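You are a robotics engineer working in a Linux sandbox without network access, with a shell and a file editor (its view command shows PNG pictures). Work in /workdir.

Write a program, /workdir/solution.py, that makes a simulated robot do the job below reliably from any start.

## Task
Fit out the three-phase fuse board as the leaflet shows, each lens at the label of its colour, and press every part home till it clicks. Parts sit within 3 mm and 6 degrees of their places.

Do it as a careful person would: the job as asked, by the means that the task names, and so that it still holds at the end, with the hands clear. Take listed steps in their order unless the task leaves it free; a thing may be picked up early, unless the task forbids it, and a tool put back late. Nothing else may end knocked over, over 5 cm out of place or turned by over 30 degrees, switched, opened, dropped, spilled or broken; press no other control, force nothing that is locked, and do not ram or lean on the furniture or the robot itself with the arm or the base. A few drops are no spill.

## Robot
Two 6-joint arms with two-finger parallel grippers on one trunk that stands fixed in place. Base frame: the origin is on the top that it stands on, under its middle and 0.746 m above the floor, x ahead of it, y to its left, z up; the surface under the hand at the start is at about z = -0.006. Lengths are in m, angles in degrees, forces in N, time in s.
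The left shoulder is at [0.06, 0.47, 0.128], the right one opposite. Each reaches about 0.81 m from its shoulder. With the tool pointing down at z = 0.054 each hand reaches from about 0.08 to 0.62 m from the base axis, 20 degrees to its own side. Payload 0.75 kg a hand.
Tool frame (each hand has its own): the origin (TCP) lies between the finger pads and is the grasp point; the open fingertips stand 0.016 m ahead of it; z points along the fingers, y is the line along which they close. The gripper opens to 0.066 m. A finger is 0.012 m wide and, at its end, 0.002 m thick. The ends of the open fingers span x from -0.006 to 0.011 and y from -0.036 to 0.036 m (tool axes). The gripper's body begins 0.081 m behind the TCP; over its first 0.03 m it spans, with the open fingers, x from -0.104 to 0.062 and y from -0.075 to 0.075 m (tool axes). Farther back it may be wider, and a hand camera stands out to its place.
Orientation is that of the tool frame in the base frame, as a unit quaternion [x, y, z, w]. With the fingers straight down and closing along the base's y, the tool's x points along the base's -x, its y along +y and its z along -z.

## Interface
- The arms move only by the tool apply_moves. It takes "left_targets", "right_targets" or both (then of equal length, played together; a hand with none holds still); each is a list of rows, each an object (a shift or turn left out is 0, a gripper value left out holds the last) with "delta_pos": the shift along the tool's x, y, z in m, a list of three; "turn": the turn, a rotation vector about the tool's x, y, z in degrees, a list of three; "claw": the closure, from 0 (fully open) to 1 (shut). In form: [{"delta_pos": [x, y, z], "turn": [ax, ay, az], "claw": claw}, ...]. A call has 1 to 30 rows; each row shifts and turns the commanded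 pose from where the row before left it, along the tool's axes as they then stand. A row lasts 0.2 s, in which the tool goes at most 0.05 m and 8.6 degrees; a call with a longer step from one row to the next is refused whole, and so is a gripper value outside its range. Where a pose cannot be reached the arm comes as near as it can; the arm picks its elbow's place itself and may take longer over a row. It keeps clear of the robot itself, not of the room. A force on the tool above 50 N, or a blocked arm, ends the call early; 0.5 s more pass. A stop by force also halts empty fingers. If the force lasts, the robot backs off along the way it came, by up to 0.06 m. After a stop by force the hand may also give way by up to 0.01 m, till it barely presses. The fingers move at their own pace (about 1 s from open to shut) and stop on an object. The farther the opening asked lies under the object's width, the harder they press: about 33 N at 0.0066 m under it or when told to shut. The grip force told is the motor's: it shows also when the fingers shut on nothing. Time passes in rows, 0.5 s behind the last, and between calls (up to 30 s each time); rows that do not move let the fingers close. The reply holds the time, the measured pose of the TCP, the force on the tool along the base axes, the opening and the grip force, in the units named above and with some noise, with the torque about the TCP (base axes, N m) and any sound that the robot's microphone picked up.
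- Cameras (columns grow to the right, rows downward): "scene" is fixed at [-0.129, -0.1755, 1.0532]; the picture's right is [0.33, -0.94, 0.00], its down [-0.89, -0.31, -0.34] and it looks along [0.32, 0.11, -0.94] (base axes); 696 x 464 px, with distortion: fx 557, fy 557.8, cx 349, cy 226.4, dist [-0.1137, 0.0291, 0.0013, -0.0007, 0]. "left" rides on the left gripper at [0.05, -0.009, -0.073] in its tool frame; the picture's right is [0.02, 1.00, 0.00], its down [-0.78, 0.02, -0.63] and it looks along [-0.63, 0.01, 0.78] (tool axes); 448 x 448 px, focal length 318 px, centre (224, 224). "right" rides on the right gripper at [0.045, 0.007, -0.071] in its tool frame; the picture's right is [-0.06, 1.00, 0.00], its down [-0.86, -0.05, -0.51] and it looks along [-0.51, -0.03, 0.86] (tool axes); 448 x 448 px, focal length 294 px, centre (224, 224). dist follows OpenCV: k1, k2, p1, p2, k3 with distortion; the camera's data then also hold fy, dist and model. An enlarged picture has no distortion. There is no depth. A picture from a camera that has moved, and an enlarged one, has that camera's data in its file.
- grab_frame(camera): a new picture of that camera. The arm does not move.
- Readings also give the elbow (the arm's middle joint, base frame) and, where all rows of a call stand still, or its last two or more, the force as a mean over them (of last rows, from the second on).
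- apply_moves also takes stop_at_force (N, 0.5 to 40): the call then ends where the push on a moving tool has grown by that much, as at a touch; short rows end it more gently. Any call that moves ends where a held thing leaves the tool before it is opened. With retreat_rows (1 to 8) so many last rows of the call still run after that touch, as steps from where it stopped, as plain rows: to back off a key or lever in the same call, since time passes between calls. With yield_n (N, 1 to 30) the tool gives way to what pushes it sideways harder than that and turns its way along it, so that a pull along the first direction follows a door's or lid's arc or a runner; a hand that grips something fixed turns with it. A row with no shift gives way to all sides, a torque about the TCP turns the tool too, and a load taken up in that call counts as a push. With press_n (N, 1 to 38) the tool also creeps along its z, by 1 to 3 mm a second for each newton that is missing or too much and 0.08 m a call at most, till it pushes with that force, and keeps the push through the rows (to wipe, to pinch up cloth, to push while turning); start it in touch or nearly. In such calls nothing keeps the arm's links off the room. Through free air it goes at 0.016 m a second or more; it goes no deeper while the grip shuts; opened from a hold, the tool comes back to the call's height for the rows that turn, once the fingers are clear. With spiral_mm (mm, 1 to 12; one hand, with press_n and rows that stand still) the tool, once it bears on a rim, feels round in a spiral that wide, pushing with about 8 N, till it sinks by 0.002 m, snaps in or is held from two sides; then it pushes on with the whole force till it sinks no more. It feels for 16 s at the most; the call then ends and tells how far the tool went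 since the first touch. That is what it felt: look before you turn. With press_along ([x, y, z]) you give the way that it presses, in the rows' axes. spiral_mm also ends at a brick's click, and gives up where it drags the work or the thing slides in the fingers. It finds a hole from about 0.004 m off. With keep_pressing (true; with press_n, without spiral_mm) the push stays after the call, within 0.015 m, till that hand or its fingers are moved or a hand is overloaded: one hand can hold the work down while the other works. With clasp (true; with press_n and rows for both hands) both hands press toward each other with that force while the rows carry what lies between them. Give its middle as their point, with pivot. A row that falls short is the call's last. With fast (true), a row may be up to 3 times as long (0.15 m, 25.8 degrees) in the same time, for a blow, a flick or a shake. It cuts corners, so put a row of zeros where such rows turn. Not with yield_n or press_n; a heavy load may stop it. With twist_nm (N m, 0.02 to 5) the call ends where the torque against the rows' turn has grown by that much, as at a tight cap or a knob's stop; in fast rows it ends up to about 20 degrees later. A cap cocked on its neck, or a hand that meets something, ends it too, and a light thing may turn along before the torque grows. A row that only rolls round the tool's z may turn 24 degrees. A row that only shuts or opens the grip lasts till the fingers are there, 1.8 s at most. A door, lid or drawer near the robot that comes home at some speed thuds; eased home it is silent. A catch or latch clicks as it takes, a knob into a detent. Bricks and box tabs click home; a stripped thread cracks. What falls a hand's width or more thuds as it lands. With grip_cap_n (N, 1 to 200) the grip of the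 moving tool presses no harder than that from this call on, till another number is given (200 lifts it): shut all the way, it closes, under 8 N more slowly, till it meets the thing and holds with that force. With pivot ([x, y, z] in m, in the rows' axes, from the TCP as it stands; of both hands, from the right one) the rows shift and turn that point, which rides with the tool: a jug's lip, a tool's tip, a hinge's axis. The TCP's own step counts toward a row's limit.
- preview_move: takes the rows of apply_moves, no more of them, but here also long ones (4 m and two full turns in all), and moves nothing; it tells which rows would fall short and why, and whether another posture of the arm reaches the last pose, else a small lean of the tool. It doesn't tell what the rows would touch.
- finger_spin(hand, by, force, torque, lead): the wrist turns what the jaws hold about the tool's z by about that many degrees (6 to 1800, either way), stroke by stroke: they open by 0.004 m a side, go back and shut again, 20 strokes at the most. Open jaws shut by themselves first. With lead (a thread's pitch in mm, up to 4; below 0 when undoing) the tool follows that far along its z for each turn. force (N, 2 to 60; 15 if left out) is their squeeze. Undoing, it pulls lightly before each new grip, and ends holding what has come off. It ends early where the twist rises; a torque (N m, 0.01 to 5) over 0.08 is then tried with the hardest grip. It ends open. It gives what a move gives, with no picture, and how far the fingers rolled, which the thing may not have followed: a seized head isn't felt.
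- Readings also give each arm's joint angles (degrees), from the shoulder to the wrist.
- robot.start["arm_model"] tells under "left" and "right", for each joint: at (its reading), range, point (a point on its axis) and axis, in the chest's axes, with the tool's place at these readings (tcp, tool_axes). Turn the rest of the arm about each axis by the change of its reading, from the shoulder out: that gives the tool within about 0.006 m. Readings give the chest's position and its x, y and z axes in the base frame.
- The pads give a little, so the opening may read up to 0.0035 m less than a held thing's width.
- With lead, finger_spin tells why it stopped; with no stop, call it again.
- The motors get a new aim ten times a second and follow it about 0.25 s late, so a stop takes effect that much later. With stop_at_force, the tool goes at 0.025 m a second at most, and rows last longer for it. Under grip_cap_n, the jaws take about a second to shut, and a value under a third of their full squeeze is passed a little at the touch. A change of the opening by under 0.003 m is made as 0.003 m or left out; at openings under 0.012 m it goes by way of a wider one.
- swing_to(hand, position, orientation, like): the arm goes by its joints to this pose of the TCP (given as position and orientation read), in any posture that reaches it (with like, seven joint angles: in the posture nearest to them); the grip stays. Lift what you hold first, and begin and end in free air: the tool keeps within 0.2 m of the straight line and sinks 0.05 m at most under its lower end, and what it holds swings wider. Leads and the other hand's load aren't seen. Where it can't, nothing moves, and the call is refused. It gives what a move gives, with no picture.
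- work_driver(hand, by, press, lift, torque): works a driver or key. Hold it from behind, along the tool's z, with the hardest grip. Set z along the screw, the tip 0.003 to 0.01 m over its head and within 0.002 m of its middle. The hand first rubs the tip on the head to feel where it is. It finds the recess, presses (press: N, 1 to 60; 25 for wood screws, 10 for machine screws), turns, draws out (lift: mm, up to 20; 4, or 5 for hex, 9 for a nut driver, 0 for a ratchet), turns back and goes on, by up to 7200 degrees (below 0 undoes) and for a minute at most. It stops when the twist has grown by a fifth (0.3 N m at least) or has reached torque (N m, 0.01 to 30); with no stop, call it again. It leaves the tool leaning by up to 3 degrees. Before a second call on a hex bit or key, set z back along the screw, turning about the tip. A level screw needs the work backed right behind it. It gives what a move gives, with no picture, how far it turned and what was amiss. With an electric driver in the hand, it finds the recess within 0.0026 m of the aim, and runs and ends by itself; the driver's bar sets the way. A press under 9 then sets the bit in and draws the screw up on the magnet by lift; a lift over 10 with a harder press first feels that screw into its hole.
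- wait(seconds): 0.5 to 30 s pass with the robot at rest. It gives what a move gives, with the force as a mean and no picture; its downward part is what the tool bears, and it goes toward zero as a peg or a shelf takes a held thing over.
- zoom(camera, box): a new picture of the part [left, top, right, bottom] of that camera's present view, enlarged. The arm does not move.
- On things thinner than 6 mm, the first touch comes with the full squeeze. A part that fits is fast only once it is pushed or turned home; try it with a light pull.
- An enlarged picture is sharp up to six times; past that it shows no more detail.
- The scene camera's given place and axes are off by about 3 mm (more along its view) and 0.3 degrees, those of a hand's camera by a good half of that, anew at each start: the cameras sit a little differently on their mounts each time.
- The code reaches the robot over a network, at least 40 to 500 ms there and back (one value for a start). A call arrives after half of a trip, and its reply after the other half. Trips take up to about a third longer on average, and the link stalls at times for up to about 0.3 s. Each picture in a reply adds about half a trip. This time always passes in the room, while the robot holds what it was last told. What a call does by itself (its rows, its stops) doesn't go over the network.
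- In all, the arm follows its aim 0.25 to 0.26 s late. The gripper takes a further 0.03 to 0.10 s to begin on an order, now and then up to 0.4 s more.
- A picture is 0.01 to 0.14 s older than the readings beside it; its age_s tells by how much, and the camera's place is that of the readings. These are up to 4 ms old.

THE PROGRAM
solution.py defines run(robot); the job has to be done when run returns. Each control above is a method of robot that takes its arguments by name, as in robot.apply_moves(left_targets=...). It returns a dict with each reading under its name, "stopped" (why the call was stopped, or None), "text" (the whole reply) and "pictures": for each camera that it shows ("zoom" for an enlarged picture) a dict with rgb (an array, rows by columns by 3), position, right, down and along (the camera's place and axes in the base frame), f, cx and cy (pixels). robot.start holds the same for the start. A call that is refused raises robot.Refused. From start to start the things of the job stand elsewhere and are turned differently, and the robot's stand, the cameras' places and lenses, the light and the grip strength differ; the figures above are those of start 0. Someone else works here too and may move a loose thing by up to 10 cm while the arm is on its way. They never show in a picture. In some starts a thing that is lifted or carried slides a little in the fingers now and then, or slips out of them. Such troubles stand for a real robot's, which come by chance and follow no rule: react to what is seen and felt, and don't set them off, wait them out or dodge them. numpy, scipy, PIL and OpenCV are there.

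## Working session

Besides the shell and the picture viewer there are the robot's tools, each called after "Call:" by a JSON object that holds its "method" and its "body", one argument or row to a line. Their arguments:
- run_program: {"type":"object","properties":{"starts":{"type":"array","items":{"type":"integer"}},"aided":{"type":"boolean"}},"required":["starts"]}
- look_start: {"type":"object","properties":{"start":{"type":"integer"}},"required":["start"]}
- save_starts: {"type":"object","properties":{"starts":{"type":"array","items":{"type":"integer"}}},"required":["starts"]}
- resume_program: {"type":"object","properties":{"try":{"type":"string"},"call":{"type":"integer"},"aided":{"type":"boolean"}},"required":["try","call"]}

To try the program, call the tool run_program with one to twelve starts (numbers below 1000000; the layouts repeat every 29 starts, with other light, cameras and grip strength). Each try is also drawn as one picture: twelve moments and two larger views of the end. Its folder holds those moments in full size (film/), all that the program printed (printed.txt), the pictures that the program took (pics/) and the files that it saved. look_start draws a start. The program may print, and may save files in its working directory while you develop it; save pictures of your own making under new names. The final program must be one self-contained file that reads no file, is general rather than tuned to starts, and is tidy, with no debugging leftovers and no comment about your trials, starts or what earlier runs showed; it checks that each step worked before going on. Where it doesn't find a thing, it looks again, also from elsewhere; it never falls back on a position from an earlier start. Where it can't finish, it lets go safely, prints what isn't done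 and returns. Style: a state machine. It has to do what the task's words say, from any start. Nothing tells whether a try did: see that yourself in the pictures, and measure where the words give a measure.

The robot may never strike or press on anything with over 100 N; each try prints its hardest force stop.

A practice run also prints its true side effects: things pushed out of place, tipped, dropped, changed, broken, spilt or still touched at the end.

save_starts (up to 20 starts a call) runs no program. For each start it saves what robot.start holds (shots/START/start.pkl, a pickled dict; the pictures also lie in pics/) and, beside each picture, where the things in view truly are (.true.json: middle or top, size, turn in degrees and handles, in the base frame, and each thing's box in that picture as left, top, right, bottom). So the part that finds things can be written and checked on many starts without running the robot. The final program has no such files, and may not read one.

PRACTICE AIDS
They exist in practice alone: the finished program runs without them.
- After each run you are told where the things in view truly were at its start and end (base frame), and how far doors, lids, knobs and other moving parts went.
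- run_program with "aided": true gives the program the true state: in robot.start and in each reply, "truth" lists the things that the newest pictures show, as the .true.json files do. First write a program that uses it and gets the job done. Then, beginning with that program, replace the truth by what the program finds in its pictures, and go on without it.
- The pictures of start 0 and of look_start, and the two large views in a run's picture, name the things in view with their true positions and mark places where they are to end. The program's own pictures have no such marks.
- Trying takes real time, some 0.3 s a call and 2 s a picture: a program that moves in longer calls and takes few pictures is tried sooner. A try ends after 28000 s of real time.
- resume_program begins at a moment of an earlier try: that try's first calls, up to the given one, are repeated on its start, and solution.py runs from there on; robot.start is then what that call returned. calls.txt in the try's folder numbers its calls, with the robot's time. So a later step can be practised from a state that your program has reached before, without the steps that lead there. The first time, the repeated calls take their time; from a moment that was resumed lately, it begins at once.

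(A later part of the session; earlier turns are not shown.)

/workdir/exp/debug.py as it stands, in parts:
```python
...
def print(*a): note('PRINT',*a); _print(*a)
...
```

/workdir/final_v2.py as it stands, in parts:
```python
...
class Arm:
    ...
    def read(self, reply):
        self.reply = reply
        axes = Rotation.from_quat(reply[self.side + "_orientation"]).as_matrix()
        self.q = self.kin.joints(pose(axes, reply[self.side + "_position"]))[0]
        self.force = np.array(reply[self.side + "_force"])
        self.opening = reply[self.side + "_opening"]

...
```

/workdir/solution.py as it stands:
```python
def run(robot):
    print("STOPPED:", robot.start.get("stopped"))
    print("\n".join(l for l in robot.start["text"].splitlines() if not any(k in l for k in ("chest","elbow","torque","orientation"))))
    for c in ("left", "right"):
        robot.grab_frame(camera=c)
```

Call:
{"method": "resume_program", "body": {
  "try": "034_start139",
  "call": 236
}}

```text
start 139: the program ran to its end; ended at 347 s after 2 calls; force stops 1, the hardest at 50 N; side effects: fb lamp0 is still touched; picture: runs/038_start139/film.png
truly, at the start (base frame, m): porcelain fuse base middle [0.468, 0.273, 0.02], turned 122.0 degrees; porcelain fuse base middle [0.377, 0.365, 0.02], turned 41.0 degrees; porcelain fuse base middle [0.378, 0.206, 0.028], turned -66.0 degrees; panel lamp body middle [0.42, -0.184, 0.034], turned -73.0 degrees; panel lamp body middle [0.477, -0.324, 0.032], turned -8.0 degrees; panel lamp body middle [0.209, -0.133, 0.021], turned -167.0 degrees; porcelain fuse carrier middle [0.18, 0.232, 0.021], turned 159.0 degrees; porcelain fuse carrier middle [0.276, 0.161, 0.031], turned -5.0 degrees; lamp lens middle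 [0.343, -0.262, 0.023], turned -19.0 degrees; lamp lens middle [0.27, -0.31, 0.023], turned 74.0 degrees; lamp lens middle [0.358, -0.171, 0.023], turned 79.0 degrees; three-phase fuse board middle [0.351, -0.02, 0.032], turned -85.0 degrees; fuse board kit board middle [0.351, -0.02, 0.017], turned -85.0 degrees; fuse board leaflet middle [0.611, -0.033, 0.124], turned -88.0 degrees; yellow link plug middle [0.212, 0.497, 0.004], turned 131.0 degrees
truly, at the end (base frame, m): porcelain fuse base middle [0.324, -0.023, 0.06], turned 96.0 degrees; porcelain fuse base middle [0.33, -0.092, 0.06], turned 95.0 degrees; porcelain fuse base middle [0.317, 0.047, 0.06], turned -85.0 degrees; panel lamp body middle [0.394, 0.054, 0.055], turned -140.0 degrees; panel lamp body middle [0.477, -0.324, 0.032], turned -8.0 degrees; panel lamp body middle [0.209, -0.133, 0.021], turned -167.0 degrees; porcelain fuse carrier middle [0.18, 0.232, 0.021], turned 159.0 degrees; lamp lens middle [0.343, -0.262, 0.023], turned -19.0 degrees; lamp lens middle [0.27, -0.31, 0.023], turned 74.0 degrees; lamp lens middle [0.358, -0.171, 0.023], turned 79.0 degrees; three-phase fuse board middle [0.351, -0.02, 0.032], turned -85.0 degrees; fuse board kit board middle [0.351, -0.02, 0.017], turned -85.0 degrees; fuse board leaflet middle [0.611, -0.033, 0.124], turned -88.0 degrees; yellow link plug middle [0.212, 0.497, 0.004], turned 131.0 degrees; yellow link lead middle [0.261, 0.549, 0.001]; yellow link plug middle [0.169, 0.56, 0.004], turned 88.0 degrees
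STOPPED: stopped in row 1 (right hand): the force on the tool passed its limit at 50 N (the readings are from after the stop); the commanded pose is now the measured one
clock: 347.2
left_position: [0.2502, 0.4705, 0.2286]
left_force: [0.6, 0.7, 0.0]
left_opening: 0.0454
left_gripper_force: 0.1
left_joint angles: [-0.1, -32.0, 0.0, 119.3, -0.1, 93.0, -0.1]
right_position: [0.3882, 0.0522, 0.0707]
right_force: [-6.7, -12.0, -3.8]
right_opening: 0.0352
right_gripper_force: 30.4
right_joint angles: [60.6, 46.6, 0.0, 49.5, -9.3, 66.8, -153.2]
right joints allow a turn about the tool's z of: [320.0, -20.0]
stops so far: 1, the hardest at 50 N
stopped in row 1 (right hand): the force on the tool passed its limit at 50 N (the readings are from after the stop); the commanded pose is now the measured one
```

```bash
cd /workdir && cp final_v2.py solution.py && cmp solution.py runs/034_start140/solution.py && cmp solution.py runs/029_start117/solution.py && python3 -c "import ast;ast.parse(open('solution.py').read());print('final program in place')" && wc -l solution.py && grep -n "^import\|^from" solution.py && tail -3 solution.py
```

```text
final program in place
2030 solution.py
2:import itertools
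4:import cv2
5:import numpy as np
6:from scipy.spatial import ConvexHull
7:from scipy.spatial.transform import Rotation

def run(robot):
    Job(robot).run()
```

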